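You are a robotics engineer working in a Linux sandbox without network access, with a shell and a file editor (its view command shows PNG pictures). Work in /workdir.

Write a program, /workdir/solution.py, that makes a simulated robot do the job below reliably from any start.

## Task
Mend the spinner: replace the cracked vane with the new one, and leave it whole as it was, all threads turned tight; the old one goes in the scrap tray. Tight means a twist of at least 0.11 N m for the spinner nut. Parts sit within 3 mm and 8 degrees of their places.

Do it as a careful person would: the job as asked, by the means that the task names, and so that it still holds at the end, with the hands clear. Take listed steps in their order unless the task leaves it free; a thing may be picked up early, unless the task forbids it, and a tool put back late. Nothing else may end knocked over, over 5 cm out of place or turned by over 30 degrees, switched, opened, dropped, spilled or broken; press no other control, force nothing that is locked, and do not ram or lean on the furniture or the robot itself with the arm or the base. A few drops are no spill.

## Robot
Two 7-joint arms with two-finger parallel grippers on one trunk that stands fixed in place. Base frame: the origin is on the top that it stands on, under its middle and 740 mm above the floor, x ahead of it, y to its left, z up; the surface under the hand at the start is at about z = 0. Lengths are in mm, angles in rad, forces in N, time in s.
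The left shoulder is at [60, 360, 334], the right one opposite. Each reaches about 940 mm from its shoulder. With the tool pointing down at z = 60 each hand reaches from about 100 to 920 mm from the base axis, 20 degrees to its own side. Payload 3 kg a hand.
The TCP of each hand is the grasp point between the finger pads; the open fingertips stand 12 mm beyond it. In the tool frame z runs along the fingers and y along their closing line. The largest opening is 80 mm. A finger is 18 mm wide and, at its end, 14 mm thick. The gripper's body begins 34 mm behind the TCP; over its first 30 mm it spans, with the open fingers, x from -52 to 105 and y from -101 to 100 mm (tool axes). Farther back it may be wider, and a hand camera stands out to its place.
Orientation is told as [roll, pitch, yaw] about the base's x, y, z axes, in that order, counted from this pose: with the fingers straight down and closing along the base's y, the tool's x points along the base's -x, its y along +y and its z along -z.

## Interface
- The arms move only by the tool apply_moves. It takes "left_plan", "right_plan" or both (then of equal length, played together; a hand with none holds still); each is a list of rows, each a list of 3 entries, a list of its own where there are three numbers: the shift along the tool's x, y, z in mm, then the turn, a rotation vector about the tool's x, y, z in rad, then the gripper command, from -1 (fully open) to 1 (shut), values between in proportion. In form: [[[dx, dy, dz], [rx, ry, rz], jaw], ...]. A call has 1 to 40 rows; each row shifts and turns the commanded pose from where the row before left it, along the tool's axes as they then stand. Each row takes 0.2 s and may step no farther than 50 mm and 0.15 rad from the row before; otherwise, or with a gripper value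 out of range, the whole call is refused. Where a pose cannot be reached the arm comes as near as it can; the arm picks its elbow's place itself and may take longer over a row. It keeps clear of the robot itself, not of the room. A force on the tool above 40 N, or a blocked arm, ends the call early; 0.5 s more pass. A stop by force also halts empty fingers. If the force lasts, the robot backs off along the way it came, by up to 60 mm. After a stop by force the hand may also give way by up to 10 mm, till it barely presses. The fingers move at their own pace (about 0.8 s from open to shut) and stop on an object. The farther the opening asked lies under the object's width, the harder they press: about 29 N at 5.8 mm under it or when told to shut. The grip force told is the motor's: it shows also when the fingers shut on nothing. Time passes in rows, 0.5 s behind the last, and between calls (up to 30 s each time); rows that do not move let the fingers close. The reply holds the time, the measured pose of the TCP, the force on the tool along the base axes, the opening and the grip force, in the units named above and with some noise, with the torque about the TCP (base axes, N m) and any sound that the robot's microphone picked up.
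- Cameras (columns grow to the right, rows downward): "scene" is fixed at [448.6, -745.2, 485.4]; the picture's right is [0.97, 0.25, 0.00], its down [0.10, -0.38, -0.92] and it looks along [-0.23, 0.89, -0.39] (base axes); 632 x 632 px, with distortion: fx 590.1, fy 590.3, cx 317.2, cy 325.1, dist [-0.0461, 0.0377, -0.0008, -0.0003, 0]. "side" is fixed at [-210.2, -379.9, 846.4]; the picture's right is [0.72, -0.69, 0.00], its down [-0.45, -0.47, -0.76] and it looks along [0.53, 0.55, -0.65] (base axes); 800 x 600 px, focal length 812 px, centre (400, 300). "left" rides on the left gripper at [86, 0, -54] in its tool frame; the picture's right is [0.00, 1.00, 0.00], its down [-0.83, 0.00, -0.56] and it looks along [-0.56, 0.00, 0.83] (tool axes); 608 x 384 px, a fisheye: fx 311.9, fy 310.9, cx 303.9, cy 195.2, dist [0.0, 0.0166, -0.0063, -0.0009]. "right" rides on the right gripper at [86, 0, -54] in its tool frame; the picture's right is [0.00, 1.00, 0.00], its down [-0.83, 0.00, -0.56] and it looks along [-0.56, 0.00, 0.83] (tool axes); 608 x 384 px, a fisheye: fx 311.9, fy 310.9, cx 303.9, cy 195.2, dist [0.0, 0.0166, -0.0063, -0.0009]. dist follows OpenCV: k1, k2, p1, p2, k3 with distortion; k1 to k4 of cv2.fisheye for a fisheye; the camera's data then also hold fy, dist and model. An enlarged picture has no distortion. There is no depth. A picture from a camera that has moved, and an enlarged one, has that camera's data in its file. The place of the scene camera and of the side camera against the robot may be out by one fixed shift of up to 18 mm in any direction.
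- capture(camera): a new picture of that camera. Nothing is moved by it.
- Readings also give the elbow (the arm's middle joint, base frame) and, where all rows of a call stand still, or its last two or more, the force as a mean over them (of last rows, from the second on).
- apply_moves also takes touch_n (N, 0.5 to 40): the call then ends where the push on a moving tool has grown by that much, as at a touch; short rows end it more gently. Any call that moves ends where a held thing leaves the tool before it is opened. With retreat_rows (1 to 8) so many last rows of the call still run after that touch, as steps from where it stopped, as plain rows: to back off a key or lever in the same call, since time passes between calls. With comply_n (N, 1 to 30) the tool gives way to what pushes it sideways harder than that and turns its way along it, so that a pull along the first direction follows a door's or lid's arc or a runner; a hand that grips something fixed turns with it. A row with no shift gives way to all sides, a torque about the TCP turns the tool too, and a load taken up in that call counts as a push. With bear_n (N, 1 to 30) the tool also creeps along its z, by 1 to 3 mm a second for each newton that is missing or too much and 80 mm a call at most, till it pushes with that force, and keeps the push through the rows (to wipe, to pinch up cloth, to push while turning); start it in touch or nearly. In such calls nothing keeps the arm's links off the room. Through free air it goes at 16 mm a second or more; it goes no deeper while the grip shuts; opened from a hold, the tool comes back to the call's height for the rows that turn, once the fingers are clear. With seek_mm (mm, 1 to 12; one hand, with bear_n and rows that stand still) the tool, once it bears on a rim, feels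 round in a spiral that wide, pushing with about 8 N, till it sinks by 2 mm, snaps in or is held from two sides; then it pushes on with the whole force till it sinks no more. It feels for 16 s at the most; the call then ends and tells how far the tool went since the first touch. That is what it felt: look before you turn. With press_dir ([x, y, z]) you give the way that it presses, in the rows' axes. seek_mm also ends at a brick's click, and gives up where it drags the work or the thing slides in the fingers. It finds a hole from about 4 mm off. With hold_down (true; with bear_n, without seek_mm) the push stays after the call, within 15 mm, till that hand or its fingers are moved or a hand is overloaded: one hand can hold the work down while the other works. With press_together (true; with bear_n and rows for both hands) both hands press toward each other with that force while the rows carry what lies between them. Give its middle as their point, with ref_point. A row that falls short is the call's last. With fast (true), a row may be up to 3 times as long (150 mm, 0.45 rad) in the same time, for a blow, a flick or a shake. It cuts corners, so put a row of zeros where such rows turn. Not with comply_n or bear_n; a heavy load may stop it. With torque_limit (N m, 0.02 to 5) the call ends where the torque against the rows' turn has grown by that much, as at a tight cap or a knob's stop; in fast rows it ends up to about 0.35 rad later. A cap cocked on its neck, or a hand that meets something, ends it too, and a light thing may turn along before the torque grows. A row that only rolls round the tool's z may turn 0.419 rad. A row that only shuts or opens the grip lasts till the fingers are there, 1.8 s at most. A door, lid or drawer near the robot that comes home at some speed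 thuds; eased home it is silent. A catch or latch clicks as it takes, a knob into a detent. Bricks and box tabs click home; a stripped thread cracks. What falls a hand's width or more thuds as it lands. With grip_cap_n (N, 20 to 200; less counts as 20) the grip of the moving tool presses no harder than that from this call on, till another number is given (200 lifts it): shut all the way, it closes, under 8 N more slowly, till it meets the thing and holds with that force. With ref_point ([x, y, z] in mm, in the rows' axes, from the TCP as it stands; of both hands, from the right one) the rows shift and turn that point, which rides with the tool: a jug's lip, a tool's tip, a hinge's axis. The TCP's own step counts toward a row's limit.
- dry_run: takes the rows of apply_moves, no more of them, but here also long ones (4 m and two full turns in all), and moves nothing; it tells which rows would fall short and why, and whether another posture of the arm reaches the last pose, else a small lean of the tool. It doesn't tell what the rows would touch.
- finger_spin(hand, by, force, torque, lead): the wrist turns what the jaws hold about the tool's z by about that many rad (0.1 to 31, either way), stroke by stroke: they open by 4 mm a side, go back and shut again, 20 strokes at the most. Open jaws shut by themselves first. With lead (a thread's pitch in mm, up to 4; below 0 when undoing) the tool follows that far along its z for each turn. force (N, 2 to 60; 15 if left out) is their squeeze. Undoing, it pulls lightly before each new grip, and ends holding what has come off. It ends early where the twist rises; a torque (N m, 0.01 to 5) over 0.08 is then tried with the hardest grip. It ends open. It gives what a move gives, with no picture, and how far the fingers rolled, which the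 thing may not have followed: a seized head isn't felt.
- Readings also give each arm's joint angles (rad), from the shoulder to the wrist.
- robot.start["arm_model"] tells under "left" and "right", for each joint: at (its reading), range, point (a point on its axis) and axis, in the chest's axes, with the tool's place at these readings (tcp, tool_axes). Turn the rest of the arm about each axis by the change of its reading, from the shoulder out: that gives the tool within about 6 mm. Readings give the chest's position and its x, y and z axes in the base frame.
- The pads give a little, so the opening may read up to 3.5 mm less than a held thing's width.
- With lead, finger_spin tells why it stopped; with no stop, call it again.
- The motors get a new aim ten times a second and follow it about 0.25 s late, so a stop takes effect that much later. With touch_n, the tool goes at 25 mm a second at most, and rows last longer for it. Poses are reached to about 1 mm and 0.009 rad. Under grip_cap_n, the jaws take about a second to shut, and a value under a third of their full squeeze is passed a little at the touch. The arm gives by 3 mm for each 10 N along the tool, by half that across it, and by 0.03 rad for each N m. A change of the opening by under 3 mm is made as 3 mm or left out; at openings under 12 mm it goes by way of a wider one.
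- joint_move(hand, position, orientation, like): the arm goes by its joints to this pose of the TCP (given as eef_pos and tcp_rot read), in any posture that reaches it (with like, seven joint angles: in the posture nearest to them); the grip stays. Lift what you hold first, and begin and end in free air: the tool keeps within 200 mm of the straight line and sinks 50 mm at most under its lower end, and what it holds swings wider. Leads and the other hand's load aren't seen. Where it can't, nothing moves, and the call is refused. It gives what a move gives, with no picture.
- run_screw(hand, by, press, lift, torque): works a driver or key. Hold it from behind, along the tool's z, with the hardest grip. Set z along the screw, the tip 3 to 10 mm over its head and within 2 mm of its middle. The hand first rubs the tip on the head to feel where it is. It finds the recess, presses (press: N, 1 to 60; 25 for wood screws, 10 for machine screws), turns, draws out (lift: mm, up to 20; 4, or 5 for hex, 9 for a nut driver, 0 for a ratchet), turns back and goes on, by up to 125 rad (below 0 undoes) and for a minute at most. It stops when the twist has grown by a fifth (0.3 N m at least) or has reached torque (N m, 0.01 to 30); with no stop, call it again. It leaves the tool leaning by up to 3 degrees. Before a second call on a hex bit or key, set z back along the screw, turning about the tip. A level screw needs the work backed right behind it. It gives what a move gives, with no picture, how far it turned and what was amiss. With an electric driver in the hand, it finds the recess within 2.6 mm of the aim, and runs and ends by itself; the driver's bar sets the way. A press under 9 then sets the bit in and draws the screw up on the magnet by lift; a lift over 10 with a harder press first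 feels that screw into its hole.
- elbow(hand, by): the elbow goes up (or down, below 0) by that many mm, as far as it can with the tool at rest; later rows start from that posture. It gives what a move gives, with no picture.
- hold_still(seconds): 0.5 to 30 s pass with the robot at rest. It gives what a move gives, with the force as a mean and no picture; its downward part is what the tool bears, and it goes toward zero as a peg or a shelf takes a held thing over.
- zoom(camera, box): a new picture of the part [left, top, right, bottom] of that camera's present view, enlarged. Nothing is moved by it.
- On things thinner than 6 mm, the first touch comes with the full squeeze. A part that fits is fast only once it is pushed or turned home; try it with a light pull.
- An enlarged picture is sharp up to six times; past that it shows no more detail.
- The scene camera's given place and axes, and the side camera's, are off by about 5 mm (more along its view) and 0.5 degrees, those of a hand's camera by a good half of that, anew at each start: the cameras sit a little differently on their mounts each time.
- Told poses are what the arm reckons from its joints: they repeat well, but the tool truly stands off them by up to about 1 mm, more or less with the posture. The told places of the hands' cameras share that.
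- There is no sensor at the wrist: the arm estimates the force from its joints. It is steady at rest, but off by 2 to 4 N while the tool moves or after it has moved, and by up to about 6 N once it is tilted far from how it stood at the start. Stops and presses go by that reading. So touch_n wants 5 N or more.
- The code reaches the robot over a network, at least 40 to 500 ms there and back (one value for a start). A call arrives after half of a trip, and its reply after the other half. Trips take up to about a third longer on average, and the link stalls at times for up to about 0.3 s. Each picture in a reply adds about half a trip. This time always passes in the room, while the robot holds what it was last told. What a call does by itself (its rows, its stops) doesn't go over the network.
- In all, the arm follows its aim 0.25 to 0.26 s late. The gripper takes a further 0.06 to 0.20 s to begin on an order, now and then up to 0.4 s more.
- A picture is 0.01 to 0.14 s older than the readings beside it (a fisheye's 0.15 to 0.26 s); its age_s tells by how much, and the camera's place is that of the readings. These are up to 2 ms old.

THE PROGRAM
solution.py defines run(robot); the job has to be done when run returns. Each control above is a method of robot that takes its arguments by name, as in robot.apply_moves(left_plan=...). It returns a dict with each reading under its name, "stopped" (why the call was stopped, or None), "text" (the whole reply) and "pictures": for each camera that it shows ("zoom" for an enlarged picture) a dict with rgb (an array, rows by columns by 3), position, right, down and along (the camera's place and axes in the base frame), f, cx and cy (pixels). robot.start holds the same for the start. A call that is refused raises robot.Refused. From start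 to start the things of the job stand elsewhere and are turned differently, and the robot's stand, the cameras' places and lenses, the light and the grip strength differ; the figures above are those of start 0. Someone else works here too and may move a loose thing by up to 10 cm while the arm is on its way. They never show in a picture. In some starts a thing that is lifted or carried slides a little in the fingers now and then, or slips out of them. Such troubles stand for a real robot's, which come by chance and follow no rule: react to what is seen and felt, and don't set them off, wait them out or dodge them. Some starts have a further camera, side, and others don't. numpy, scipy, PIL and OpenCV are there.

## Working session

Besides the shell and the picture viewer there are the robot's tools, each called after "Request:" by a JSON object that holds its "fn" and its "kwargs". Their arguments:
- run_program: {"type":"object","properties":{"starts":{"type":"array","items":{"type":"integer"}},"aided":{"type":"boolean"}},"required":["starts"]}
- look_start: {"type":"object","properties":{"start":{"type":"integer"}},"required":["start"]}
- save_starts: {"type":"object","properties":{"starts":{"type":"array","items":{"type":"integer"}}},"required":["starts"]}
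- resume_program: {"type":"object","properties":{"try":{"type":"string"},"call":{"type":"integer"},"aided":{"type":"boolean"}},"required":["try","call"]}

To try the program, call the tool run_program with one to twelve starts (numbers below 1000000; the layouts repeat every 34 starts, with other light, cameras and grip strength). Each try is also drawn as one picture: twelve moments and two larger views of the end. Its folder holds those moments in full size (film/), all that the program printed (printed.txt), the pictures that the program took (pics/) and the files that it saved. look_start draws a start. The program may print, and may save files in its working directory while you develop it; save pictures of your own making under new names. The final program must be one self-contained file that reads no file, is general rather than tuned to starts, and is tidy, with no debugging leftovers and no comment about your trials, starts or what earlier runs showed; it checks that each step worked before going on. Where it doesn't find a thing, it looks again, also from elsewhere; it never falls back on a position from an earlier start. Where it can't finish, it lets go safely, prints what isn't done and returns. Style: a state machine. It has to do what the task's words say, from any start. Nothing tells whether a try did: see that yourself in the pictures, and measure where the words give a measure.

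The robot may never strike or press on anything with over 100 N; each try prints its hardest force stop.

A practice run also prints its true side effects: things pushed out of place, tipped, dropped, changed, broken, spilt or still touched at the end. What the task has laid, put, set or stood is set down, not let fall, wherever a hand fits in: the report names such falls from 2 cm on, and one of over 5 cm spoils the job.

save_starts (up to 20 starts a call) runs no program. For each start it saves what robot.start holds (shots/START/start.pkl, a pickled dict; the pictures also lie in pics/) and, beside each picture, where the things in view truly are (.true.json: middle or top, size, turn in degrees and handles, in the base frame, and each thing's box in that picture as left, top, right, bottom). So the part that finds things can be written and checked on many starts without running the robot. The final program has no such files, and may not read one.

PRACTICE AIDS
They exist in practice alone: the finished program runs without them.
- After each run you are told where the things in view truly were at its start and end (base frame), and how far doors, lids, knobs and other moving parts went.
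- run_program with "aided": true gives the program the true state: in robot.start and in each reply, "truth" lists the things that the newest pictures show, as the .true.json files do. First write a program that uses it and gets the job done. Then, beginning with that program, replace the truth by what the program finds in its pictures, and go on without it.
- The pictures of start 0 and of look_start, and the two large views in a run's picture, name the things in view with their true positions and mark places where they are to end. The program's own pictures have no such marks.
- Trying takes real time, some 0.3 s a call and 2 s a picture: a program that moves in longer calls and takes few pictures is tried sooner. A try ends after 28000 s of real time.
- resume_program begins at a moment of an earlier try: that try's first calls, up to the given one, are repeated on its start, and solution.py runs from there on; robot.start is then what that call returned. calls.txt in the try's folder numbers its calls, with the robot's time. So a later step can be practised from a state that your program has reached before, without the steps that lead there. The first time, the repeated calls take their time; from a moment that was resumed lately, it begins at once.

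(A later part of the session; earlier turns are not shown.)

```bash
cd /workdir && wc -l src/*.py && cat build.sh && cat ed.py && cat src/f_job.py
```

```text
  205 src/a_geometry.py
   67 src/b_models.py
  144 src/c_view.py
  381 src/d_scene.py
  273 src/e_hand.py
  430 src/f_job.py
   93 src/z_dev.py
 1593 total
#!/bin/sh
# build.sh final | dev [extra file]
cd /workdir
if [ "$1" = final ]; then cat src/[a-f]_*.py > solution.py; else cat src/[a-f]_*.py src/z_dev.py $2 > solution.py; fi
python3 -m py_compile solution.py
def sub(p,*pairs):
    p='/workdir/src/'+p; s=open(p).read()
    for a,b in pairs:
        assert s.count(a)==1,(p,a,s.count(a))
        s=s.replace(a,b)
    open(p,'w').write(s)
def between(p,a,b,new):
    p='/workdir/src/'+p; s=open(p).read(); i=s.index(a); j=s.index(b,i) if b else len(s)
    open(p,'w').write(s[:i]+new+s[j:])


# ---------------------------------------------------------------- the job

class Job:
    """The state machine: each state does one step, checks it and returns the next state."""

    MOST_STEPS, MOST_TROUBLES = 300, 20

    def __init__(self, robot):
        self.robot, self.scene = robot, Scene()
        self.left, self.right = self.hands = Hand(robot, "left"), Hand(robot, "right")
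        self.hand, self.part, self.option = self.left, self.scene.nut, None
        self.checked = False

    def run(self):
        state, troubles = self.calibrate, 0
        for _ in range(self.MOST_STEPS):
            try:
                state = state()
            except (Trouble, self.robot.Refused) as trouble:
                print(f"{state.__name__}: {trouble}")
                troubles += 1
                state = self.recover if troubles < self.MOST_TROUBLES else None
            if state is None:
                break
        self.finish()

    # -- getting to know the bench

    def calibrate(self):
        for hand in self.hands:
            if not hand.calibrated:
                hand.calibrate()
            if not hand.calibrated:
                hand.play(hand.rows_gripping(80))
                hand.rest()
                hand.calibrate()
        return self.survey

    def survey(self):
        scene = self.scene
        self.use(self.right)
        for tilt in (15, 7, 22):
            if not scene.leaflet.score:
                self.hand.travel(np.r_[BENCH_MIDDLE[:2], 400, 0, rad(tilt)])
                scene.find_leaflet(self.hand.look())
        self.hand.travel(np.r_[BENCH_MIDDLE[:2], 400, 0, rad(34)])
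        view = self.hand.look()
        for thing in (scene.board, scene.foot, scene.tray):
            scene.seek(thing, view, BENCH_MIDDLE, 400)
        scene.new.pose = scene.board.pose
        return self.choose

    def search(self):
        """Look for what is missing: from here, from round its last place, then all over the bench."""
        scene, thing = self.scene, self.scene.missing()
        places = [thing.place] * 4 + BENCH_TILES * 2
        thing.looks += 1
        if thing.looks > len(places):
            print(f"The {thing.name} is nowhere to be seen.")
            return None
        place = scene.on_ground(places[thing.looks - 1])
        if thing.looks > 1:
            hands = [self.hand] if self.hand.part else self.hands
            if not self.plan([option for hand in hands for option in hand.lookouts(place)]):
                return self.search
            self.hand.shunned.append(self.option.stance)
            self.hand.travel(self.option.stance)
        view = self.hand.look()
        if not isinstance(thing, Part):
            scene.seek(thing, view, place, 170)
            return self.choose
        for middle in thing.candidates(scene.masked(view, thing), place, 170):
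            middle += (middle - view.eye) * (scene.ground(middle) - place[2]) / (middle - view.eye)[2]
            if thing.score < 0.45:
                scene.identify(thing, self.hand.look(middle, thing.zoom), thing.rests(scene.on_ground(middle)))
        return self.choose

    def choose(self):
        if self.scene.missing():
            return self.search
        if self.hand.part:
            return self.deliver
        if not self.scene.next_part():
            return None if self.checked else self.check
        self.checked = False
        self.part = self.scene.next_part()
        return self.read if self.part.tumbled else self.approach

    # -- picking up

    def read(self):
        """Look at a vane that has fallen from the side, where its figures tell which way up it is."""
        part = self.part
        part.tumbled = False
        if self.plan([Option(hand, hold, [frame(60 * UP) @ pose], cost)
                      for pose, hold, _, cost in part.holds(rad([0, 15])) for hand in self.hands]):
            self.hand.travel(self.option.stance)
            self.look_at(part)
        return self.choose

    def approach(self):
        """Choose how to take the part, or else one that lies in the way; hover by it and see that it is there."""
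        scene, wanted = self.scene, self.part
        on_rod = wanted in scene.stack
        for self.part in [wanted] + scene.neighbours(wanted, wanted.middle(), 0 if on_rod else 130):
            if self.plan(self.pickups(self.part)):
                break
        else:
            wanted.score, wanted.settled = 0.0, wanted.settled or not on_rod
            raise Trouble(f"no hand can get at the {wanted.name}")
        hand, part, stance = self.hand, self.part, self.option.stance
        hand.hold, hand.width, part.pose = self.option.hold, self.option.width, self.option.pose
        hand.let_go()
        if on_rod:
            return self.grasp if self.sight_spinner(stance) else self.choose
        hand.travel(at_height(stance, stance[2] + 50))
        return self.grasp if self.look_at(part) < 6 else self.choose

    def grasp(self):
        scene, hand, part = self.scene, self.hand, self.part
        on_rod = part in scene.stack
        stance = hand.stance_for(part.pose, hand.hold)
        hand.settle(at_height(stance, hand.stance[2]))
        hand.move(hand.rows_to(stance, 12), touch_n=12)
        if not on_rod:
            if self.look_at(part, [spun(part.pose, np.arange(-6, 7, 3) if part.bladed else [0])]) > 6:
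                raise Trouble(f"the {part.name} is not between the fingers")
            hand.settle(hand.stance_for(part.pose, hand.hold))
        hand.play(hand.rows_gripping(0))
        if not on_rod:  # a part that is taken askew may turn square to the fingers
            hand.width = np.clip(hand.read("opening") + 1, min(part.width, part.height), hand.width)
            part.haunts.append(part.middle())
        if not hand.feels():
            if on_rod and not part.settled:
                scene.lose(part, part.place)
            raise Trouble(f"the fingers did not close on the {part.name}")
        if on_rod and part is scene.nut and part.place[2] < NUT_FREE:
            return self.unscrew
        scene.take(part)
        hand.part, part.looks = part, 0
        return self.lift

    def unscrew(self):
        scene, hand, nut = self.scene, self.hand, self.scene.nut
        nut.settled = False
        hand.play(hand.rows_turning(0.24, LEAD, 0.03))
        self.wind(2 * np.pi * (NUT_FREE - nut.place[2]) / LEAD + 9)
        nut.pose[2, 3] = hand.height_of(nut)
        if nut.place[2] < NUT_FREE - 2.5:
            raise Trouble("the nut is still on the thread")
        scene.take(nut)
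        hand.part = nut
        return self.lift

    def lift(self):
        hand = self.hand
        place = hand.load[:3, 3]
        rise = (TIP_HEIGHT + 14 if self.scene.over_rod(place) else 45) - place[2]
        if rise > 1:
            hand.move(hand.rows_to(at_height(hand.stance, hand.stance[2] + rise), 12), touch_n=15)
        return self.choose

    # -- putting down

    def deliver(self):
        """Choose where the load goes: to its goal if its turn has come and the hold allows it."""
        scene, hand, part = self.scene, self.hand, self.part
        if part is not scene.next_part():
            return self.park
        if part is scene.cracked:
            return self.scrap if self.plan(self.restings([(scene.on_ground(scene.tray.place), 0)])) else self.park
        options = [Option(hand, hand.hold, [goal]) for goal in scene.goals(part)]
        return self.fit if part.suits_rod(hand.hold) and self.plan(options) else self.park

    def park(self):
        """Choose a free spot for the load."""
        if not self.plan(self.restings(self.scene.free_spots(self.part)[:120])):
            raise Trouble(f"there is no room to put the {self.part.name} down")
        return self.set_down

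    def scrap(self):
        """Hover over the tray and see that it is still there."""
        scene, hand, tray = self.scene, self.hand, self.scene.tray
        hand.travel(at_height(self.option.stance, SAFE_HEIGHT))
        expected, tray.score = tray.place, 0.0
        scene.seek(tray, hand.look(), expected, 120)
        if not tray.score or norm(tray.place - expected) > 12:
            return self.choose
        self.option.pose, tray.looks = frame(tray.place - expected) @ self.option.pose, 0
        return self.set_down

    def set_down(self):
        """Hover with the load, see that it has not swung in the fingers, and lower it."""
        scene, hand, part, pose = self.scene, self.hand, self.part, self.option.pose
        hand.travel(hand.stance_for(frame(35 * UP) @ pose, hand.hold))
        hand.inspect(part)
        if Rotation.from_matrix((inv(hand.hold) @ self.option.hold)[:3, :3]).magnitude() > rad(8):
            return self.choose
        pose = part.rested(hand.load, np.r_[part.middle(hand.load)[:2], part.lowest(pose)])
        if hand.lower(pose, 8, 10) > 15:
            raise Trouble(f"the {part.name} met something on its way down")
        hand.let_go()
        scene.put_down(part, pose)
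        hand.rise(hand.stance[2] + 50)
        self.look_at(part)
        return self.choose

    def fit(self):
        """Thread the load onto the rod and lower it to its seat."""
        scene, hand, part = self.scene, self.hand, self.part
        if not self.sight_spinner(self.option.stance):
            return self.choose
        if not (hand.inspect(part) and part.suits_rod(hand.hold)):
            return self.park
        seat = min(scene.goals(part), key=lambda goal: abs(wrap(yaw_of(goal) - yaw_of(self.option.pose))))
        above = hand.stance_for(frame((TIP_HEIGHT + 5 - seat[2, 3]) * UP) @ seat, hand.hold)
        hand.move(hand.rows_to(at_height(above, hand.stance[2]), 15))
        hand.settle(above)
        if hand.lower(seat, *((4, 9) if part is scene.nut else (12, 12))) > 0:
            raise Trouble(f"the {part.name} did not slide down the rod")
        hand.let_go()
        scene.put_on_rod(part, settled=part in (scene.spacer, scene.washer))
        if part is scene.nut:
            return self.screw
        hand.rise(255)
        return self.verify if part.bladed else self.choose

    def verify(self):
        """See that the vane just let go of is on the rod and lies in line with those below it."""
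        scene, hand, vane = self.scene, self.hand, self.part
        hand.travel(hand.viewpoint(hand.stance, scene.foot.place))
        skew = scene.skew(vane, hand.look())
        if skew is None:
            scene.lose(vane, vane.place)
        else:
            vane.pose, vane.settled = scene.seat(vane) @ turned(skew * UP), abs(skew) < rad(3.5)
        return self.choose

    # -- the nut

    def screw(self):
        """Take the nut afresh, upright and centred, and run it down the thread."""
        hand, nut = self.hand, self.scene.nut
        hand.settle(np.r_[nut.place + FINGER_ROOM * UP, hand.yaw, 0])
        hand.play(hand.rows_gripping(0))
        self.wind(2 * np.pi * (NUT_SEAT - nut.place[2]) / LEAD)
        return self.tighten

    def tighten(self):
        hand, nut = self.hand, self.scene.nut
        for _ in range(5):
            hand.play(hand.rows_gripping(35) + hand.rows_turning(hand.mid_yaw(nut.place) + 1.2 - hand.yaw))
            hand.adopt(self.robot.finger_spin(hand=hand.name, by=2.5, lead=LEAD, force=20, torque=0.2))
            if "torque asked for" in hand.reply["text"] and any(self.resists() for _ in range(8)):
                break
        else:
            raise Trouble("the nut does not get tight")
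        nut.pose[2, 3] = hand.height_of(nut)
        if nut.place[2] > NUT_SEAT + 2.5:
            raise Trouble("the nut binds before it is home")
        nut.settled = True
        hand.rise(255)
        return self.choose

    def check(self):
        """Look the finished work over: the vanes in line, and the cracked one still in the tray."""
        scene, self.checked = self.scene, True
        self.use(self.right)
        hand, rod = self.hand, scene.foot.place
        yaw = hand.mid_yaw(rod) + wrap(yaw_of(scene.foot.pose) + np.pi / 2 - hand.mid_yaw(rod), np.pi)
        hand.travel(np.r_[rod[:2], 255, yaw, 0])
        view = hand.look()
        red = scene.skew(scene.red, view)
        for vane in (scene.new, scene.green):
            skew = scene.skew(vane, view)
            if red is not None and skew is not None:
                vane.pose, vane.settled = scene.seat(vane) @ turned(skew * UP), abs(skew - red) < rad(6)
        hand.travel(np.r_[scene.tray.place[:2], SAFE_HEIGHT, 0, rad(20)])
        self.look_at(scene.cracked)
        return self.choose

    # -- mishaps and the end

    def recover(self):
        """Find out what the hand still holds, and get it clear."""
        scene, hand, part = self.scene, self.hand, self.part
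        if self.option and (not hand.part or hand.feels()):
            hand.shunned.append(self.option.stance)
        if hand.part and hand.feels():
            return self.lift
        threaded = hand.part and scene.over_rod(hand.load[:3, 3], 60) and part.seat > scene.stack[-1].seat
        if threaded:
            scene.put_on_rod(part, settled=False)
        elif hand.part:
            scene.lose(part, hand.load[:3, 3])
        hand.let_go()
        hand.rise(255 if scene.over_rod(hand.stance[:3]) else 100)
        if threaded and part.bladed:
            return self.verify
        return self.choose if scene.foot.score or scene.foot.looks else self.calibrate

    def finish(self):
        """Put down what is still held, take the hands away and tell what is left undone."""
        for step in (self.lift, lambda: self.park()(), self.unload, self.hand.rest):
            try:
                if self.hand.part or step == self.hand.rest:
                    step()
            except (Trouble, self.robot.Refused) as trouble:
                print(f"finish: {trouble}")
        undone = self.scene.undone()
        print("Not done: " + "; ".join(undone) if undone else "The spinner is mended.")

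    def unload(self):
        """Lower the load right here till it bears on something, and let go."""
        hand = self.hand
        hand.part = None
        hand.play(hand.rows_to(at_height(hand.stance, FINGER_ROOM), 12), touch_n=8)
        hand.let_go()

    # -- helpers

    def use(self, hand):
        """Work with that hand from now on, with the other one out of the way."""
        if hand is not self.hand or hand.twisted:
            self.hand.rest()
        self.hand = hand

    def pickups(self, part):
        """The options for taking a part."""
        ways = ([part.tilt],) if part in self.scene.stack else (rad([-25, -12, 0, 15, 30, 45, 60]), (0, -5, 5))
        goals = [[goal] for goal in self.scene.goals(part)]
        return [Option(hand, hold, [pose, *goal], cost, width)
                for pose, hold, width, cost in part.holds(*ways) for hand in self.hands
                for goal in (goals if part.bladed and part.suits_rod(hold) else [[]])]

    def restings(self, spots):
        """The options for setting the load down on one of these spots, as upright and as low as the bench allows."""
        hand, part, options = self.hand, self.part, []
        body = gripper(hand.width + PLAY) + HAND_BODY
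        tilts = {np.clip(upright_tilt(hand.hold), rad(low), rad(high)) for low, high in TILT_RANGES}
        if min(lean(hand.hold, tilt) for tilt in tilts) > 0.1:
            tilts |= {0.0, hand.tilt}
        for tilt in sorted(tilts):
            pose = part.rested(tool_pose([0, 0, 0, 0, tilt]) @ hand.hold, 0 * UP)
            if carry(pose @ inv(hand.hold), body.skin)[:, 2].min() > 0.5:
                extra = 15 * lean(hand.hold, tilt) + 0.3 * max(0, part.middle(pose)[2] - part.height / 2)
                options += [Option(hand, hand.hold, [frame(spot) @ turn @ pose], cost + extra)
                            for turn in turns(0 * UP, UP, np.arange(0, 360, 20)) for spot, cost in spots]
        return options

    def room(self, option, stance, obstacles):
        """The least gap between the obstacles and the arm with its load, in one of that option's stances."""
        hand, tool = option.hand, tool_pose(stance)
        body = (gripper(option.width + PLAY) + HAND_BODY).at(tool)
        if hand.part:
            body += hand.part.shape.at(frame(UP) @ tool @ hand.hold)
        if (body.skin[:, 2] < self.scene.ground(body.skin)).any():
            return 0.0
        gap = obstacles.distance(body.skin).min()
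        return min(body.gap(TRUNK), (body + hand.forearm(stance)).gap(obstacles)) if gap > 2 else gap

    def plan(self, options):
        """Settle on the cheapest option that leaves the arm room and is within reach; tells if there is one."""
        scene, self.option, failed = self.scene, None, []
        obstacles = [scene.obstacles(self.part, at_rod) for at_rod in (False, True)]
        queue = sorted((option.cost, i, False) for i, option in enumerate(options) if option.cost < np.inf)[:3000]
        while queue and len(failed) < 40:
            cost, i, has_room = heapq.heappop(queue)
            option = options[i]
            if not has_room:
                gap = min(self.room(option, stance, obstacles[int(scene.over_rod(pose[:3, 3]))])
                          for pose, stance in zip(option.poses, option.stances))
                if gap > 2:
                    heapq.heappush(queue, (cost + 5 * max(0, 1 - gap / 35) ** 2, i, True))
            elif not any(option.hand is other.hand and alike(option.stance, other.stance, 60) for other in failed):
                self.use(option.hand)
                if option.hand.reaches(option.stances):
                    self.option = option
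                    return True
                failed.append(option)
        return False

    def look_at(self, part, groups=None):
        """Book how a loose part lies, as seen from close by; tells how far that is from how it was booked."""
        scene, booked, part.score = self.scene, part.pose, 0.0
        scene.identify(part, self.hand.look(part.middle(), part.zoom), groups or part.rests(scene.on_ground(part.middle())))
        return norm(carry(part.pose, part.shape.skin) - carry(booked, part.shape.skin), axis=1).max() if part.score else np.inf

    def sight_spinner(self, stance):
        """Hover by the rod and book its exact place; tells whether it was about where it was expected."""
        scene, hand, foot = self.scene, self.hand, self.scene.foot
        expected = foot.place
        hand.travel(hand.viewpoint(stance, expected))
        if not scene.align_spinner(hand.look()):
            foot.score = 0.0
            raise Trouble("the spinner is not to be seen from here")
        scene.find_tip(hand.look(foot.place + TIP_HEIGHT * UP, 30), from_above=stance[4] >= rad(20))
        foot.looks = 0
        return norm(foot.place - expected) < 8

    def wind(self, angle):
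        """Turn the gripped nut by that angle in long strokes of the wrist; above 0 undoes it."""
        hand, nut, way = self.hand, self.scene.nut, np.sign(angle)
        middle = hand.mid_yaw(nut.place)
        while abs(angle) > 0.1:
            rows = []
            if way * (hand.yaw - middle) > 2:
                rows = hand.rows_gripping(35) + hand.rows_turning(middle - 2.5 * way - hand.yaw) + hand.rows_gripping(0)
            stroke = way * min(abs(angle), 2.5 - way * (hand.yaw - middle))
            stopped = hand.play(rows + hand.rows_turning(stroke, LEAD))
            if stopped or not hand.feels():
                raise Trouble(stopped or "the fingers lost the nut")
            angle -= stroke
            nut.pose[2, 3] = np.clip(nut.place[2] + LEAD * stroke / (2 * np.pi), NUT_SEAT, NUT_FREE)

    def resists(self):
        """Turn the nut on a little; tells whether it took a twist well above what counts as tight."""
        hand = self.hand
        hand.play(hand.rows_gripping(0))
        before = hand.read("moment")[2]
        hand.play(hand.rows_turning(-0.04) + [hand.row()] * 2)
        held = hand.read("moment")[2]
        hand.play(hand.rows_gripping(35))
        return held - hand.read("moment")[2] > 0.16 or held - before > 0.33


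def run(robot):
    Job(robot).run()
```

```bash
cd /workdir && cat src/e_hand.py src/d_scene.py
```

```text
# ---------------------------------------------------------------- arms and hands

class Arm:
    """One arm: keeps track of its commanded pose and turns stances into rows."""

    def __init__(self, robot, name):
        self.robot, self.name = robot, name
        self.side = 1 if name == "left" else -1
        self.shoulder = np.array([60.0, 360.0 * self.side, 334.0])
        self.jaw = -1.0
        self.shunned = []  # stances that have been tried in vain
        self.adopt(robot.start)

    def read(self, key):
        return np.array(self.reply[f"{self.name}_{key}"], float)

    @property
    def tool(self):
        roll, tilt, yaw = self.read("tcp_rot")
        return tool_pose([*self.read("eef_pos"), yaw, tilt], roll)

    def adopt(self, reply):
        """Take the measured pose as the commanded one, as the robot does after a stop."""
        self.reply = reply
        self.aim = self.tool
        _, self.tilt, yaw = self.read("tcp_rot")
        guess = self.bearing(self.read("eef_pos")) + self.side * self.read("joint angles")[6]
        self.yaw = guess + wrap(yaw - guess)

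    @property
    def stance(self):
        return np.r_[self.aim[:3, 3], self.yaw, self.tilt]

    def bearing(self, place):
        return np.arctan2(place[1] - self.shoulder[1], place[0] - self.shoulder[0])

    def mid_yaw(self, place):
        """The yaw at which the wrist is in the middle of its range."""
        return self.bearing(place) - self.side * np.pi / 4

    def stance_for(self, pose, hold):
        """The stance that brings a part, held so, to that pose."""
        axes = (pose @ inv(hold))[:3, :3]
        yaw, tilt = np.arctan2(-axes[0, 1], axes[1, 1]), np.arctan2(axes[2, 0], -axes[2, 2])
        place = pose[:3, 3] - carry(tool_pose([0, 0, 0, yaw, tilt]), hold[:3, 3])
        return np.r_[place, self.mid_yaw(place) + wrap(yaw - self.mid_yaw(place)), tilt]

    def strain(self, stance):
        """How awkward a stance is for this arm; endless where the arm would have to twist itself."""
        reach = wrist_place(stance) - self.shoulder
        turn, swing = stance[3] - self.mid_yaw(stance), self.side * (stance[3] - self.bearing(stance))
        if norm(reach[:2]) < 240 or abs(turn) > 2.45:
            return np.inf
        inward, cramped = max(0, -np.sin(stance[4]) * np.cos(swing)), max(0, 300 - norm(reach[:2]))
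        mishaps = sum(alike(stance, other, 30) for other in self.shunned)
        return (((norm(reach) - 500) / 130) ** 2 + (turn / 2) ** 4 + (inward / 0.25) ** 2 + cramped
                + (np.sin(stance[4]) * (swing - 0.35) / 0.6) ** 2 + 2 * mishaps)

    def forearm(self, stance):
        """The room that the forearm's end takes up; it bulges toward the other arm."""
        wrist = wrist_place(stance)
        pose = turned(self.bearing(wrist) * UP, wrist)
        return Shape(Box((-150, 0), (-65, 65), (-55, 55), pose), Box((-165, -30), (0, -132 * self.side), (-55, 55), pose))

    @property
    def twisted(self):
        return np.abs(self.read("joint angles")[[2, 4]]).max() > 1.4

    def row(self, shift=(0, 0, 0), turn=(0, 0, 0)):
        """One row, rounded as the robot rounds it, and booked."""
        shift, turn = np.round(shift, 1), np.round(turn, 3)
        self.aim = self.aim @ turned(turn, shift)
        return [shift.tolist(), turn.tolist(), self.jaw]

    def rows_to(self, stance, step=40.0, swing=0.125):
        gap = stance - self.stance
        count = int(np.ceil(max(norm(gap[:3]) / step, norm(gap[3:]) / swing) - 0.004))
        rows = []
        for between in np.linspace(self.stance, stance, count + 1)[1:]:
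            move = inv(self.aim) @ tool_pose(between)
            turn = Rotation.from_matrix(move[:3, :3]).as_rotvec()
            rows.append(self.row(move[:3, 3], turn / max(1, norm(turn) / (1.16 * swing))))
        self.yaw, self.tilt = stance[3:]
        return rows

    def rows_over(self, stance, step=40.0, swing=0.125):
        """Rows that rise, cross over and sink to the stance; a short way is crossed lower down."""
        start = self.stance
        height = max(start[2], stance[2]) if alike(at_height(start, stance[2]), stance, 40) else SAFE_HEIGHT
        corners = [at_height(end, max(end[2], height)) for end in (start, stance)]
        return [row for corner in (*corners, stance) for row in self.rows_to(corner, step, swing)]

    def rows_turning(self, angle, lead=0.0, step=0.418):
        """Rows that turn the upright tool about the vertical and follow a thread of that lead."""
        count = int(np.ceil(abs(angle) / step))
        heights = self.aim[2, 3] + np.linspace(0, lead * angle / (2 * np.pi), count + 1)[1:]
        self.yaw += round(angle / count, 3) * count
        return [self.row((0, 0, self.aim[2, 3] - z), (0, 0, -angle / count)) for z in heights]

    def rows_gripping(self, opening):
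        self.jaw = float(np.clip(1 - opening / 40, -1, 1))
        return [self.row()]

    def reaches(self, stances):
        ghost = copy.copy(self)
        rows = [row for stance in stances for row in ghost.rows_over(stance, 200, 0.6)] or [ghost.row()]
        return "every row is in reach" in self.robot.dry_run(**{self.name + "_plan": rows})["text"]

    def play(self, rows, **options):
        """Run rows; tells why they were stopped, if they were."""
        for first in range(0, len(rows), 40):
            self.reply = self.robot.apply_moves(**{self.name + "_plan": rows[first:first + 40]}, **options)
            if self.reply["stopped"]:
                self.adopt(self.reply)
                return self.reply["stopped"]
        return None

    def move(self, rows, **options):
        """Run rows through free air and check that they have arrived. Tells by how much they missed."""
        stopped = self.play(rows, **options)
        error = inv(self.aim) @ self.tool
        shift, turn = error[:3, 3], Rotation.from_matrix(error[:3, :3]).as_rotvec()
        if stopped or norm(shift) > 6 or norm(turn) > 0.05:
            self.adopt(self.reply)
            raise Trouble(stopped or f"the {self.name} arm fell short")
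        self.aim = self.aim @ turned(turn / 2, shift / 2)
        return norm(shift)

    def travel(self, stance):
        """Go to a stance, gently with a load, and come to rest there so that a picture can be taken."""
        self.move(self.rows_over(stance, 26 if self.jaw == 1 else 40) + [self.row()])

    def settle(self, stance):
        """Go a short way to a stance as exactly as the arm can."""
        for _ in range(3):
            if self.move(self.rows_to(stance, 15)) < 0.6:
                break

    def rise(self, height):
        self.travel(at_height(self.stance, max(height, self.stance[2])))

    def rest(self):
        """Go out of the way, and into a plain posture."""
        place = [400, 400 * self.side, 400]
        stopped = self.play(self.rows_to(at_height(self.stance, max(340, self.stance[2]))))
        if stopped:
            raise Trouble(stopped)
        try:
            self.adopt(self.robot.joint_move(hand=self.name, position=place, orientation=[0, 0.52, 0], like=REST_JOINTS))
        except self.robot.Refused:
            self.travel(np.r_[place, 0, 0.52])


class Hand(Arm):
    """An arm with its camera and the part that it carries."""

    def __init__(self, robot, name):
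        super().__init__(robot, name)
        self.lens = View(robot.start["pictures"][name])
        self.mount = inv(self.tool) @ camera_pose(self.lens.pic)
        self.offset = np.zeros(3)  # from the camera's told place to its true one, in its own frame
        self.calibrated = False
        self.part = self.hold = None
        self.width = 70.0  # of what the fingers hold or are about to hold

    def calibrate(self):
        """Find the camera's true place on the hand from where it sees the wide open finger pads."""
        view = View(self.robot.capture(camera=self.name)["pictures"][self.name])
        tool = self.tool_in(view)
        pads = view.best_of(PAD_EDGES, tool, shifts((12, 9, 12), 1, tool[:3, :3]), 1, 0.5)
        pads, share = view.refine(PAD_EDGES, pads, (3, 3, 3, 0, 0, 0), (1, 0.6, 0.4), 0.4)
        self.calibrated = share > 0.65
        if self.calibrated:
            self.offset = (tool - pads)[:3, 3] @ camera_pose(view.pic)[:3, :3]
            self.mount = self.mount @ frame(self.offset)

    def tool_in(self, view):
        return camera_pose(view.pic) @ inv(self.mount)

    def picture(self, centre=None, half=0):
        """The camera's whole view, or enlarged the part of it that reaches `half` mm round the centre."""
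        if centre is None:
            pic = self.robot.capture(camera=self.name)["pictures"][self.name]
        else:
            local = carry(inv(self.tool @ self.mount), centre)
            corner = self.lens.clear.shape[::-1]
            pixel = np.clip(self.lens.pixels(carry(camera_pose(self.lens.pic), local)), 0, corner)
            size = max(50, self.lens.pic["f"] * np.arctan(half / norm(local)))
            box = np.clip([pixel - size, pixel + size], 0, corner).astype(int)
            pic = self.robot.zoom(camera=self.name, box=box.ravel().tolist())["pictures"]["zoom"]
        view = View(dict(pic, position=carry(camera_pose(pic), self.offset)))
        view.hide(gripper(float(self.read("opening"))), self.tool_in(view))
        return view

    def look(self, centre=None, half=0):
        """A picture of what lies beyond the hand and its load."""
        view = self.picture(centre, half)
        if self.part:
            view.hide(self.part.shape, self.tool_in(view) @ self.hold)
        return view

    def inspect(self, part):
        """Measure how a part lies between the fingers; tells whether it was seen well."""
        view = self.picture(carry(self.load, part.height * UP), part.zoom)
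        tool = self.tool_in(view)
        slides = shifts((7, 0.8, 7), 0.4, tool[:3, :3])
        pose = view.best_of(HUB_TOP if part.bladed else part.shape, tool @ self.hold, slides, 0.4)
        if part.bladed:
            top = carry(pose, part.height * UP)
            pitches, spins = turns(top, tool[:3, 1], np.r_[-15:16:1.5]), turns(top, pose[:3, 2], np.r_[-15:16])
            pose = view.best_of(part.shape, pose, [pitch @ spin for pitch in pitches for spin in spins], 0.6)
        pose, share = view.refine(part.shape, pose, (2, 2, 2, 0.05, 0.05, 0.05 * part.bladed))
        if share > 0.5:
            self.hold = inv(tool) @ pose
        return share > 0.5

    def height_of(self, part):
        """How high a part between the fingers is seen to stand; as booked if it cannot be made out."""
        self.hold = inv(self.tool) @ part.pose
        self.inspect(part)
        return self.load[2, 3]

    @property
    def load(self):
        """The pose of the part in the fingers."""
        return self.tool @ self.hold

    def feels(self):
        return -3.5 < self.read("opening") - self.width < 1.5

    def play(self, rows, **options):
        stopped = super().play(rows, **options)
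        if self.part and not self.feels():
            raise Trouble(f"the {self.part.name} slipped out of the fingers")
        return stopped

    def lower(self, pose, step, touch):
        """Lower the load to a pose, or till it meets something; tells how far above the pose it has stopped."""
        stance = self.stance_for(pose, self.hold)
        if not self.play(self.rows_to(at_height(stance, stance[2] + 3), step), touch_n=touch):
            self.play(self.rows_to(at_height(stance, stance[2] - 0.5), 2))
        return self.stance[2] - stance[2]

    def let_go(self):
        self.part = None
        self.play(self.rows_gripping(self.width + PLAY))

    def viewpoint(self, stance, rod):
        """The stance near that one from which the rod's tip is seen best."""
        if stance[4] < rad(20):
            return np.r_[rod[:2], 255, stance[3:]]
        eye = carry(tool_pose([0, 0, 0, *stance[3:]]), self.mount[:3, 3])
        return np.r_[(rod - eye + 7 * heading(stance[3]))[:2], 273, stance[3:]]

    def lookouts(self, place):
        """Options for stances high up from which the camera looks at that place."""
        for tilt in rad([10, 34]):
            eye = tool_pose([0, 0, SAFE_HEIGHT, 0, tilt]) @ self.mount
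            spot = frame(eye[:3, 3] - eye[:3, 2] * eye[2, 3] / eye[2, 2])
            for pose in spun(frame(place * (1, 1, 0)), np.arange(0, 360, 30)):
                yield Option(self, self.mount @ inv(eye) @ spot, [pose])


class Option:
    """One way to have a part at a pose, and later at a goal: the hand, its hold, and its stances there."""

    def __init__(self, hand, hold, poses, cost=0.0, width=None):
        self.hand, self.hold, self.poses, self.width = hand, hold, poses, width or hand.width
        self.stances = [hand.stance_for(pose, hold) for pose in poses]
        self.pose, self.stance = poses[0], self.stances[0]
        self.cost = cost + sum(map(hand.strain, self.stances))


# ---------------------------------------------------------------- the things on the bench

BENCH_MIDDLE, BENCH_BACK = np.array([330.0, 40.0, 0.0]), np.array([480.0, 40.0, 0.0])
BENCH_TILES = [np.array([x, y, 0.0]) for y in (40, 340, -260, -520) for x in (240, 480)]


class Thing:
    """Something to be found by its shape and hue; it may be turned by `sweep` degrees either way."""

    def __init__(self, name, shape, hue=None, least=0.2, grain=2, sweep=0):
        self.name, self.shape, self.hue = name, shape, hue
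        self.least, self.grain, self.sweep = least, grain, sweep
        self.faintest = 0.0  # the colour score that it is granted in any case
        self.pose = frame(BENCH_MIDDLE)
        self.score = 0.0  # how well it was seen, 0 while it is missing
        self.looks = 0  # how many looks have been spent on finding it

    @property
    def place(self):
        return self.pose[:3, 3]

    def angles(self, sweep, step):
        return np.arange(-sweep, sweep + 0.1, step) if self.sweep else [0]

    def rating(self, pose, colour, share):
        """The score of a sighting, 0 if too poor; less is asked of one that bears out the booked place."""
        expected = colour > 0.15 and norm(pose[:3, 3] - self.place) < 12
        score = share * max(colour, self.faintest)
        return score if score > self.least * (0.6 if expected else 1) else 0.0

    def match(self, view, centre, span):
        """The best pose for it within `span` of the centre, and its score."""
        poses = spun(frame(centre, self.pose[:3, :3]), self.angles(self.sweep, 6))
        found = [view.search(self.shape, self.hue, spun(pose, self.angles(6, 1.5)), 20, self.grain / 2)[0]
                 for _, pose in view.search(self.shape, self.hue, poses, span, self.grain, 3)]
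        colour, pose = max(found, key=lambda pair: pair[0])
        slack = (5, 5, 0, 0, 0, 0.05 if self.sweep else 0)
        pose, share = view.refine(self.shape, pose, slack, self.grain * np.array([2, 1.25, 1, 0.75]))
        return pose, self.rating(pose, colour, share)
< truncated lines 315-379 >
... @ self.pose)
        return pose @ turned(UP * (np.pi * round(spin / np.pi) if self.bladed else spin))

    def reading(self, view, pose):
        """Above 0 if the figures on its paddles read upright in that pose, below 0 if upside down, else 0."""
        if not self.figure:
            return 0.0
        line = np.int32(8 * (np.array(self.figure) * (4, -4) + (19, 26)))
        glyph = np.float32(cv2.polylines(np.zeros((53, 39), np.uint8), [line], False, 255, 8, cv2.LINE_AA, 3))
        face = np.sign(carry(inv(pose), view.eye)[1])
        across, down = np.meshgrid(*[np.arange(-8, 8.1, 0.25)] * 2)
        verdict = 0.0
        for side in SIDES:
            points = np.dstack([52 * side - face * across, 0 * across + 1.6 * face, 20 - down])
            patch = view.sample(view.log, view.pixels(carry(pose, points))).sum(-1)
            fits = [cv2.matchTemplate(patch, way, cv2.TM_CCOEFF_NORMED).max() for way in (glyph, cv2.flip(glyph, -1))]
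            verdict += (fits[0] - fits[1]) * (max(fits) > 0.7)
        return verdict

    # -- holding

    def suits_rod(self, hold):
        return lean(hold, self.tilt) < rad(7 if self.tilt else 16)

    def pinches(self, pose):
        """The ways to close the fingers on it: each a point of its own, the tool's yaw, the width and a cost."""
        rise, middle = pose[2, 2], self.height / 2 * UP
        ends, paddles = [(middle + self.hub.bottom / 2 * UP, 0)], []
        if self.bladed:
            ends = [(self.height * UP, 0)] * int(rise > -0.5) + [(0 * UP, 24)] * int(rise < 0.5)
            paddles = [point for point in middle + [(-52, 0, 0), (52, 0, 0)] if carry(pose, point)[2] > self.lowest(pose) + 6]
        for turn in rad(np.arange(0, 360, 10)):
            if abs(rise) > 0.99:
                skew = wrap(turn - np.pi / 2, np.pi) * self.bladed
                spans = [(point, self.width, cost + (skew / 0.7) ** 2) for point, cost in ends if abs(skew) < 0.9]
                yaw = yaw_of(pose) + turn
            else:
                along, across = np.abs([np.cos(turn), np.sin(turn)])
                if along > across:
                    spans = [(point, self.width * along + min(self.height, 19) * across, cost) for point, cost in ends]
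                else:
                    spans = [(middle, self.width * along + self.height * across, 0)] * int(abs(rise) < 0.25)
                    spans += [(point, 38, 8) for point in paddles]
                spans = [(point, width, cost + 50 * along * across) for point, width, cost in spans
                         if not self.bladed or along * across < 0.35]
                yaw = np.arctan2(pose[1, 2], pose[0, 2]) + turn
            yield from ((point, yaw, width, cost) for point, width, cost in spans)

    def holds(self, tilts, offsets=(0,)):
        """The ways to take it: each the part's pose, a hold, the width between the fingers and a cost.

        A hold costs more if the part has to be taken again, and more still if it cannot be stood up with it."""
        poses = [self.pose, upended(self.pose, self.height)]
        for pose in [pose for pose in poses if pose[2, 2] > -0.5] if self.reversible else poses[:1]:
            for (point, yaw, width, cost), tilt, offset in itertools.product(self.pinches(pose), tilts, offsets):
                sin, cos, place = np.sin(tilt), np.cos(tilt), carry(pose, point)
                place[2] = max(place[2] - 2 + 4.2 * abs(sin), self.lowest(pose) + FINGER_ROOM * cos + 9.9 * abs(sin))
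                hold = inv(tool_pose([*place + (offset * cos + 2.8 * sin) * heading(yaw), yaw, tilt])) @ pose
                best = np.clip(upright_tilt(hold), rad(-30), rad(70 if self.bladed else 50))
                yield pose, hold, width, cost + 2 * abs(offset) + 6 * (not self.suits_rod(hold)) + 15 * lean(hold, best)


class Scene:
    """What is known about the things and how far the job has come."""

    def __init__(self):
        self.leaflet = Thing("leaflet", LEAFLET)
        self.board = Thing("vane board", BOARD, WOOD, 0.2, grain=4, sweep=90)
        self.tray = Thing("scrap tray", TRAY, SHADE, 0.15, grain=3, sweep=90)
        self.foot = Thing("spinner", FOOT, BLACK, 0.15, grain=4)
        self.red = Part("red vane", VANE, RED, 42, 45)
        self.cracked = Part("cracked vane", VANE, BLUE, 96, 45)
        self.new = Part("new vane", VANE, BLUE, 96, 45, THREE)
        self.spacer = Part("spacer", SPACER, WHITE, 136, 45)
        self.green = Part("green vane", VANE, GREEN, 150, 45, FIVE)
        self.washer = Part("washer", WASHER, BLACK, 190, 0)
        self.nut = Part("nut", NUT, BRASS, NUT_SEAT, 0)
        self.order = [self.red, self.new, self.spacer, self.green, self.washer, self.nut]
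        self.stack = [self.cracked if part is self.new else part for part in self.order]
        self.loose = [self.new]

    # -- progress

    def missing(self):
        return next((thing for thing in (self.foot, self.board, self.tray, *self.loose) if not thing.score), None)

    def scrapped(self):
        vane = self.cracked
        return vane in self.loose and vane.settled and vane.score and self.in_tray(carry(vane.pose, VANE.skin)).all()

    def next_part(self):
        """The part to be moved next, or None if all are where they belong."""
        if any(part is not wanted or not part.settled for part, wanted in zip(self.stack, self.order)):
            return self.stack[-1]
        if not self.scrapped():
            return self.cracked
        return self.order[len(self.stack)] if len(self.stack) < len(self.order) else None

    def undone(self):
        tasks = [] if self.scrapped() else ["the cracked vane is not in the scrap tray"]
        return tasks + [f"the {part.name} is not {'screwed tight' if part is self.nut else 'in its place'}"
                        for part in self.order if part not in self.stack or not part.settled]

    def take(self, part):
        """Book that a part is neither on the rod nor on the bench."""
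        self.stack = [other for other in self.stack if other is not part]
        self.loose = [other for other in self.loose if other is not part]

    def put_on_rod(self, part, settled):
        self.take(part)
        part.pose, part.settled, part.tumbled = self.seat(part), settled, False
        self.stack.append(part)

    def put_down(self, part, pose):
        self.take(part)
        part.pose, part.settled = pose, True
        self.loose.append(part)

    def lose(self, part, place):
        """Book that a part has fallen from somewhere above that place."""
        self.put_down(part, frame(self.on_ground(place)))
        part.score, part.settled, part.tumbled = 0.0, False, bool(part.figure)

    # -- places

    def over_rod(self, place, within=20):
        return norm((place - self.foot.place)[:2]) < within and place[2] > 35

    def seat(self, part):
        """The pose in which a part comes to rest when it is let go on the rod."""
        return self.foot.pose @ frame(UP * (NUT_FREE if part is self.nut else part.seat))

    def place_spinner(self, pose):
        pose = turned(yaw_of(pose) * UP, pose[:3, 3] * (1, 1, 0))
        for part in self.stack:
            part.pose = pose @ inv(self.foot.pose) @ part.pose
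        self.foot.pose = pose

    def ground(self, points):
        """The height of what lies under these points: the bench, the board, the tray's floor or the foot."""
        low = points * (1, 1, 0) + UP
        decks = BOARD.at(self.board.pose), TRAY_FLOOR.at(self.tray.pose), FOOT.at(self.foot.pose)
        return np.max([deck.skin[:, 2].max() * (deck.distance(low) < 0) for deck in decks], 0)

    def on_ground(self, place):
        return np.r_[place[:2], self.ground(place)]

    def in_tray(self, points):
        return (np.abs(carry(inv(self.tray.pose), points)[..., :2]) < (96, 76)).all(-1)

    def neighbours(self, part, place, within):
        """The other loose parts that lie so near to that place, the nearest first."""
        gaps = {other: norm(other.middle() - place) for other in self.loose if other is not part and other.score}
        return sorted((other for other in gaps if gaps[other] < within), key=gaps.get)

    def goals(self, part):
        """The poses in which a part may end."""
        if part is self.cracked:
            return spun(frame(4 * UP) @ self.tray.pose, (-40, 0, 40, 140, 180, 220))
        return spun(self.seat(part), (0, 180) if part.bladed else np.arange(0, 360, 10))

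    def furniture(self):
        return WALLS + (LEAFLET_STAND.at(self.leaflet.pose) if self.leaflet.score else BACK_STRIP)

    def mast(self):
        """The rod with what is on it; it reaches down to the bench, as the hand comes from above."""
        top = max(part.seat + part.height for part in self.stack if part.bladed)
        hubs = Tube(14, 0, self.stack[-1].seat + self.stack[-1].height)
        return Shape(Tube(5, 0, TIP_HEIGHT), hubs, Box((-71, 71), (-3, 3), (0, top))).at(self.foot.pose)

    def obstacles(self, part, at_rod=False):
        shape = self.furniture() + PEGS.at(self.board.pose) + TRAY.at(self.tray.pose)
        if not at_rod:
            shape += self.mast()
        return sum((other.shape.at(other.pose) for other in self.loose if other is not part and other.score), shape)

    def free_spots(self, part):
        """Level places with room round them, off the ways along which the other parts are carried; each with a cost."""
        spots = lattice((175, 375, 0), 25) + (375, 75, 0)
        spots[:, 2] = self.ground(spots)
        level = np.ptp(self.ground(spots[:, None] + lattice((25, 25, 0), 25)), axis=1) == 0
        room, open_air = [(shape + TRUNK).distance(spots + 15 * UP) for shape in (self.obstacles(part), self.furniture())]
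        ways = (spots - self.foot.place)[:, :2]
        lengths = norm(ways, axis=1)
        costs = (6 * np.maximum(0, 1 - room / 100) ** 2 + 10 * np.maximum(0, 1 - open_air / 150) ** 2
                 + 30 * np.maximum(0, 1 - lengths / 170) ** 2 + lengths / 80)
        for haunt in part.haunts:
            costs += 6 * np.maximum(0, 1 - norm(spots - haunt, axis=1) / 150)
        for other in (self.tray, *self.neighbours(part, self.foot.place, np.inf)):
            way = (other.place - self.foot.place)[:2]
            apart = np.arccos(np.clip(ways @ way / (lengths * norm(way) + 1), -1, 1))
            costs += 1.5 * np.maximum(0, 1 - apart / 0.45)
        free = level & (room > 30) & ~self.in_tray(spots)
        return [(spots[i], costs[i]) for i in np.argsort(costs) if free[i]]

    # -- seeing

    def masked(self, view, thing):
        """The view without what could be mistaken for that thing."""
        view = copy.copy(view)
        view.clear = view.clear.copy()
        view.hide(TRUNK)
        others = [self.leaflet, *self.loose] + [self.foot] * (thing is self.tray)
        for other in others:
            if other.score and other is not thing:
                view.hide(other.shape, other.pose)
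        if self.foot.score and thing is not self.foot:
            for other in self.stack:
                view.hide(other.shape, other.pose)
        return view

    def seek(self, thing, view, centre, span):
        """Look for a large thing within `span` of the centre, and book it if it shows better than before."""
        pose, score = thing.match(self.masked(view, thing), centre * (1, 1, 0), span)
        if score > thing.score and thing is self.foot:
            self.place_spinner(pose)
            self.align_spinner(view)
        elif score > thing.score:
            thing.pose = pose
        thing.score = max(score, thing.score)

    def find_leaflet(self, view):
        """The leaflet hardly differs from the bench in colour, so it is sought by its edges alone."""
        view, moves = self.masked(view, self.leaflet), shifts((100, 160, 0), 5)
        found = [view.try_moves(LEAFLET, pose, moves, 5) for pose in spun(frame(BENCH_BACK), np.arange(-18, 19, 2))]
        pose, share = view.refine(LEAFLET, max(found, key=lambda pair: pair[0])[1], (5, 5, 0, 0, 0, 0.05), (8, 5, 4, 3))
        if share > 0.48:
            self.leaflet.pose, self.leaflet.score = pose, share

    def identify(self, part, view, groups):
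        """Look for a loose part near the poses in these groups, and book it if it shows better than before."""
        pose, score = part.locate(self.masked(view, part), groups)
        middle, axis = part.middle(pose), pose[:3, 2]
        if score <= part.score or any(other.hue == part.hue for other in self.neighbours(part, middle, 25)):
            return
        if abs(axis[2]) > 0.95:
            pose = turned(np.cross(axis, np.sign(axis[2]) * UP), middle) @ frame(-middle) @ pose
        ray, rise = middle - view.eye, self.ground(middle) - part.lowest(pose)
        if abs(rise) < 5 or not part.bladed:
            pose = frame(ray * rise / ray[2]) @ pose
        part.pose, part.score = pose, score

    def align_spinner(self, view):
        """Book the spinner's place and heading; tells whether it was seen near its booked place."""
        parts = [part for part in self.stack if part.settled]
        vane = [part for part in parts if part.bladed][-1]
        _, pose = view.search(VANE, vane.hue, spun(self.seat(vane), np.arange(-90, 90, 2)), 10, 1)[0]
        shape = sum((part.shape.at(frame(part.seat * UP)) for part in parts), FOOT)
        pose = view.best_of(shape, frame(self.foot.place, pose[:3, :3]), shifts((10, 10, 0), 0.75), 0.75)
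        pose, share = view.refine(shape, pose, (2, 2, 0, 0, 0, 0.03), (1.4, 1, 0.7, 0.5))
        if share > 0.48:
            self.place_spinner(pose)
        return share > 0.48

    def skew(self, vane, view):
        """By how much a vane on the rod is seen to be turned from the spinner's heading; None if it is not there."""
        seat = self.seat(vane)
        colour, pose = view.search(VANE, vane.hue, spun(seat, np.arange(-90, 90, 2)), 4, 0.5)[0]
        pose, share = view.refine(VANE, pose, (1, 1, 0, 0, 0, 0.03))
        return wrap(yaw_of(pose) - yaw_of(seat), np.pi) if colour > 0.2 and share > 0.3 else None

    def find_tip(self, view, from_above):
        """Book the rod's place more exactly from its tip, if that shows well."""
        pose, top = self.foot.pose, self.stack[-1]
        if from_above:
            pose = view.best_of(TIP_FACE, pose, shifts((3.5, 3.5, 0), 0.25), 0.25, 0.4)
            pose, share = view.refine(TIP_FACE, pose, (1, 1, 0, 0, 0, 0), (0.3, 0.25, 0.2), 0.3)
        else:
            shape = TIP + Shape(top.hub).at(frame(top.place[2] * UP))
            pose = view.best_of(shape, pose, shifts((5, 5, 0), 0.3), 0.3)
            pose, share = view.refine(shape, pose, (1, 1, 0, 0, 0, 0), (0.5, 0.4, 0.3, 0.25))
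            if top is not self.nut:
                pose = view.best_of(TIP, pose, shifts((1.2, 1.2, 0), 0.15), 0.2)
                pose, _ = view.refine(TIP, pose, (1, 1, 0, 0, 0, 0), (0.3, 0.25, 0.2))
        if share > 0.4 and norm(pose[:3, 3] - self.foot.place) < 3:
            self.place_spinner(pose)
```

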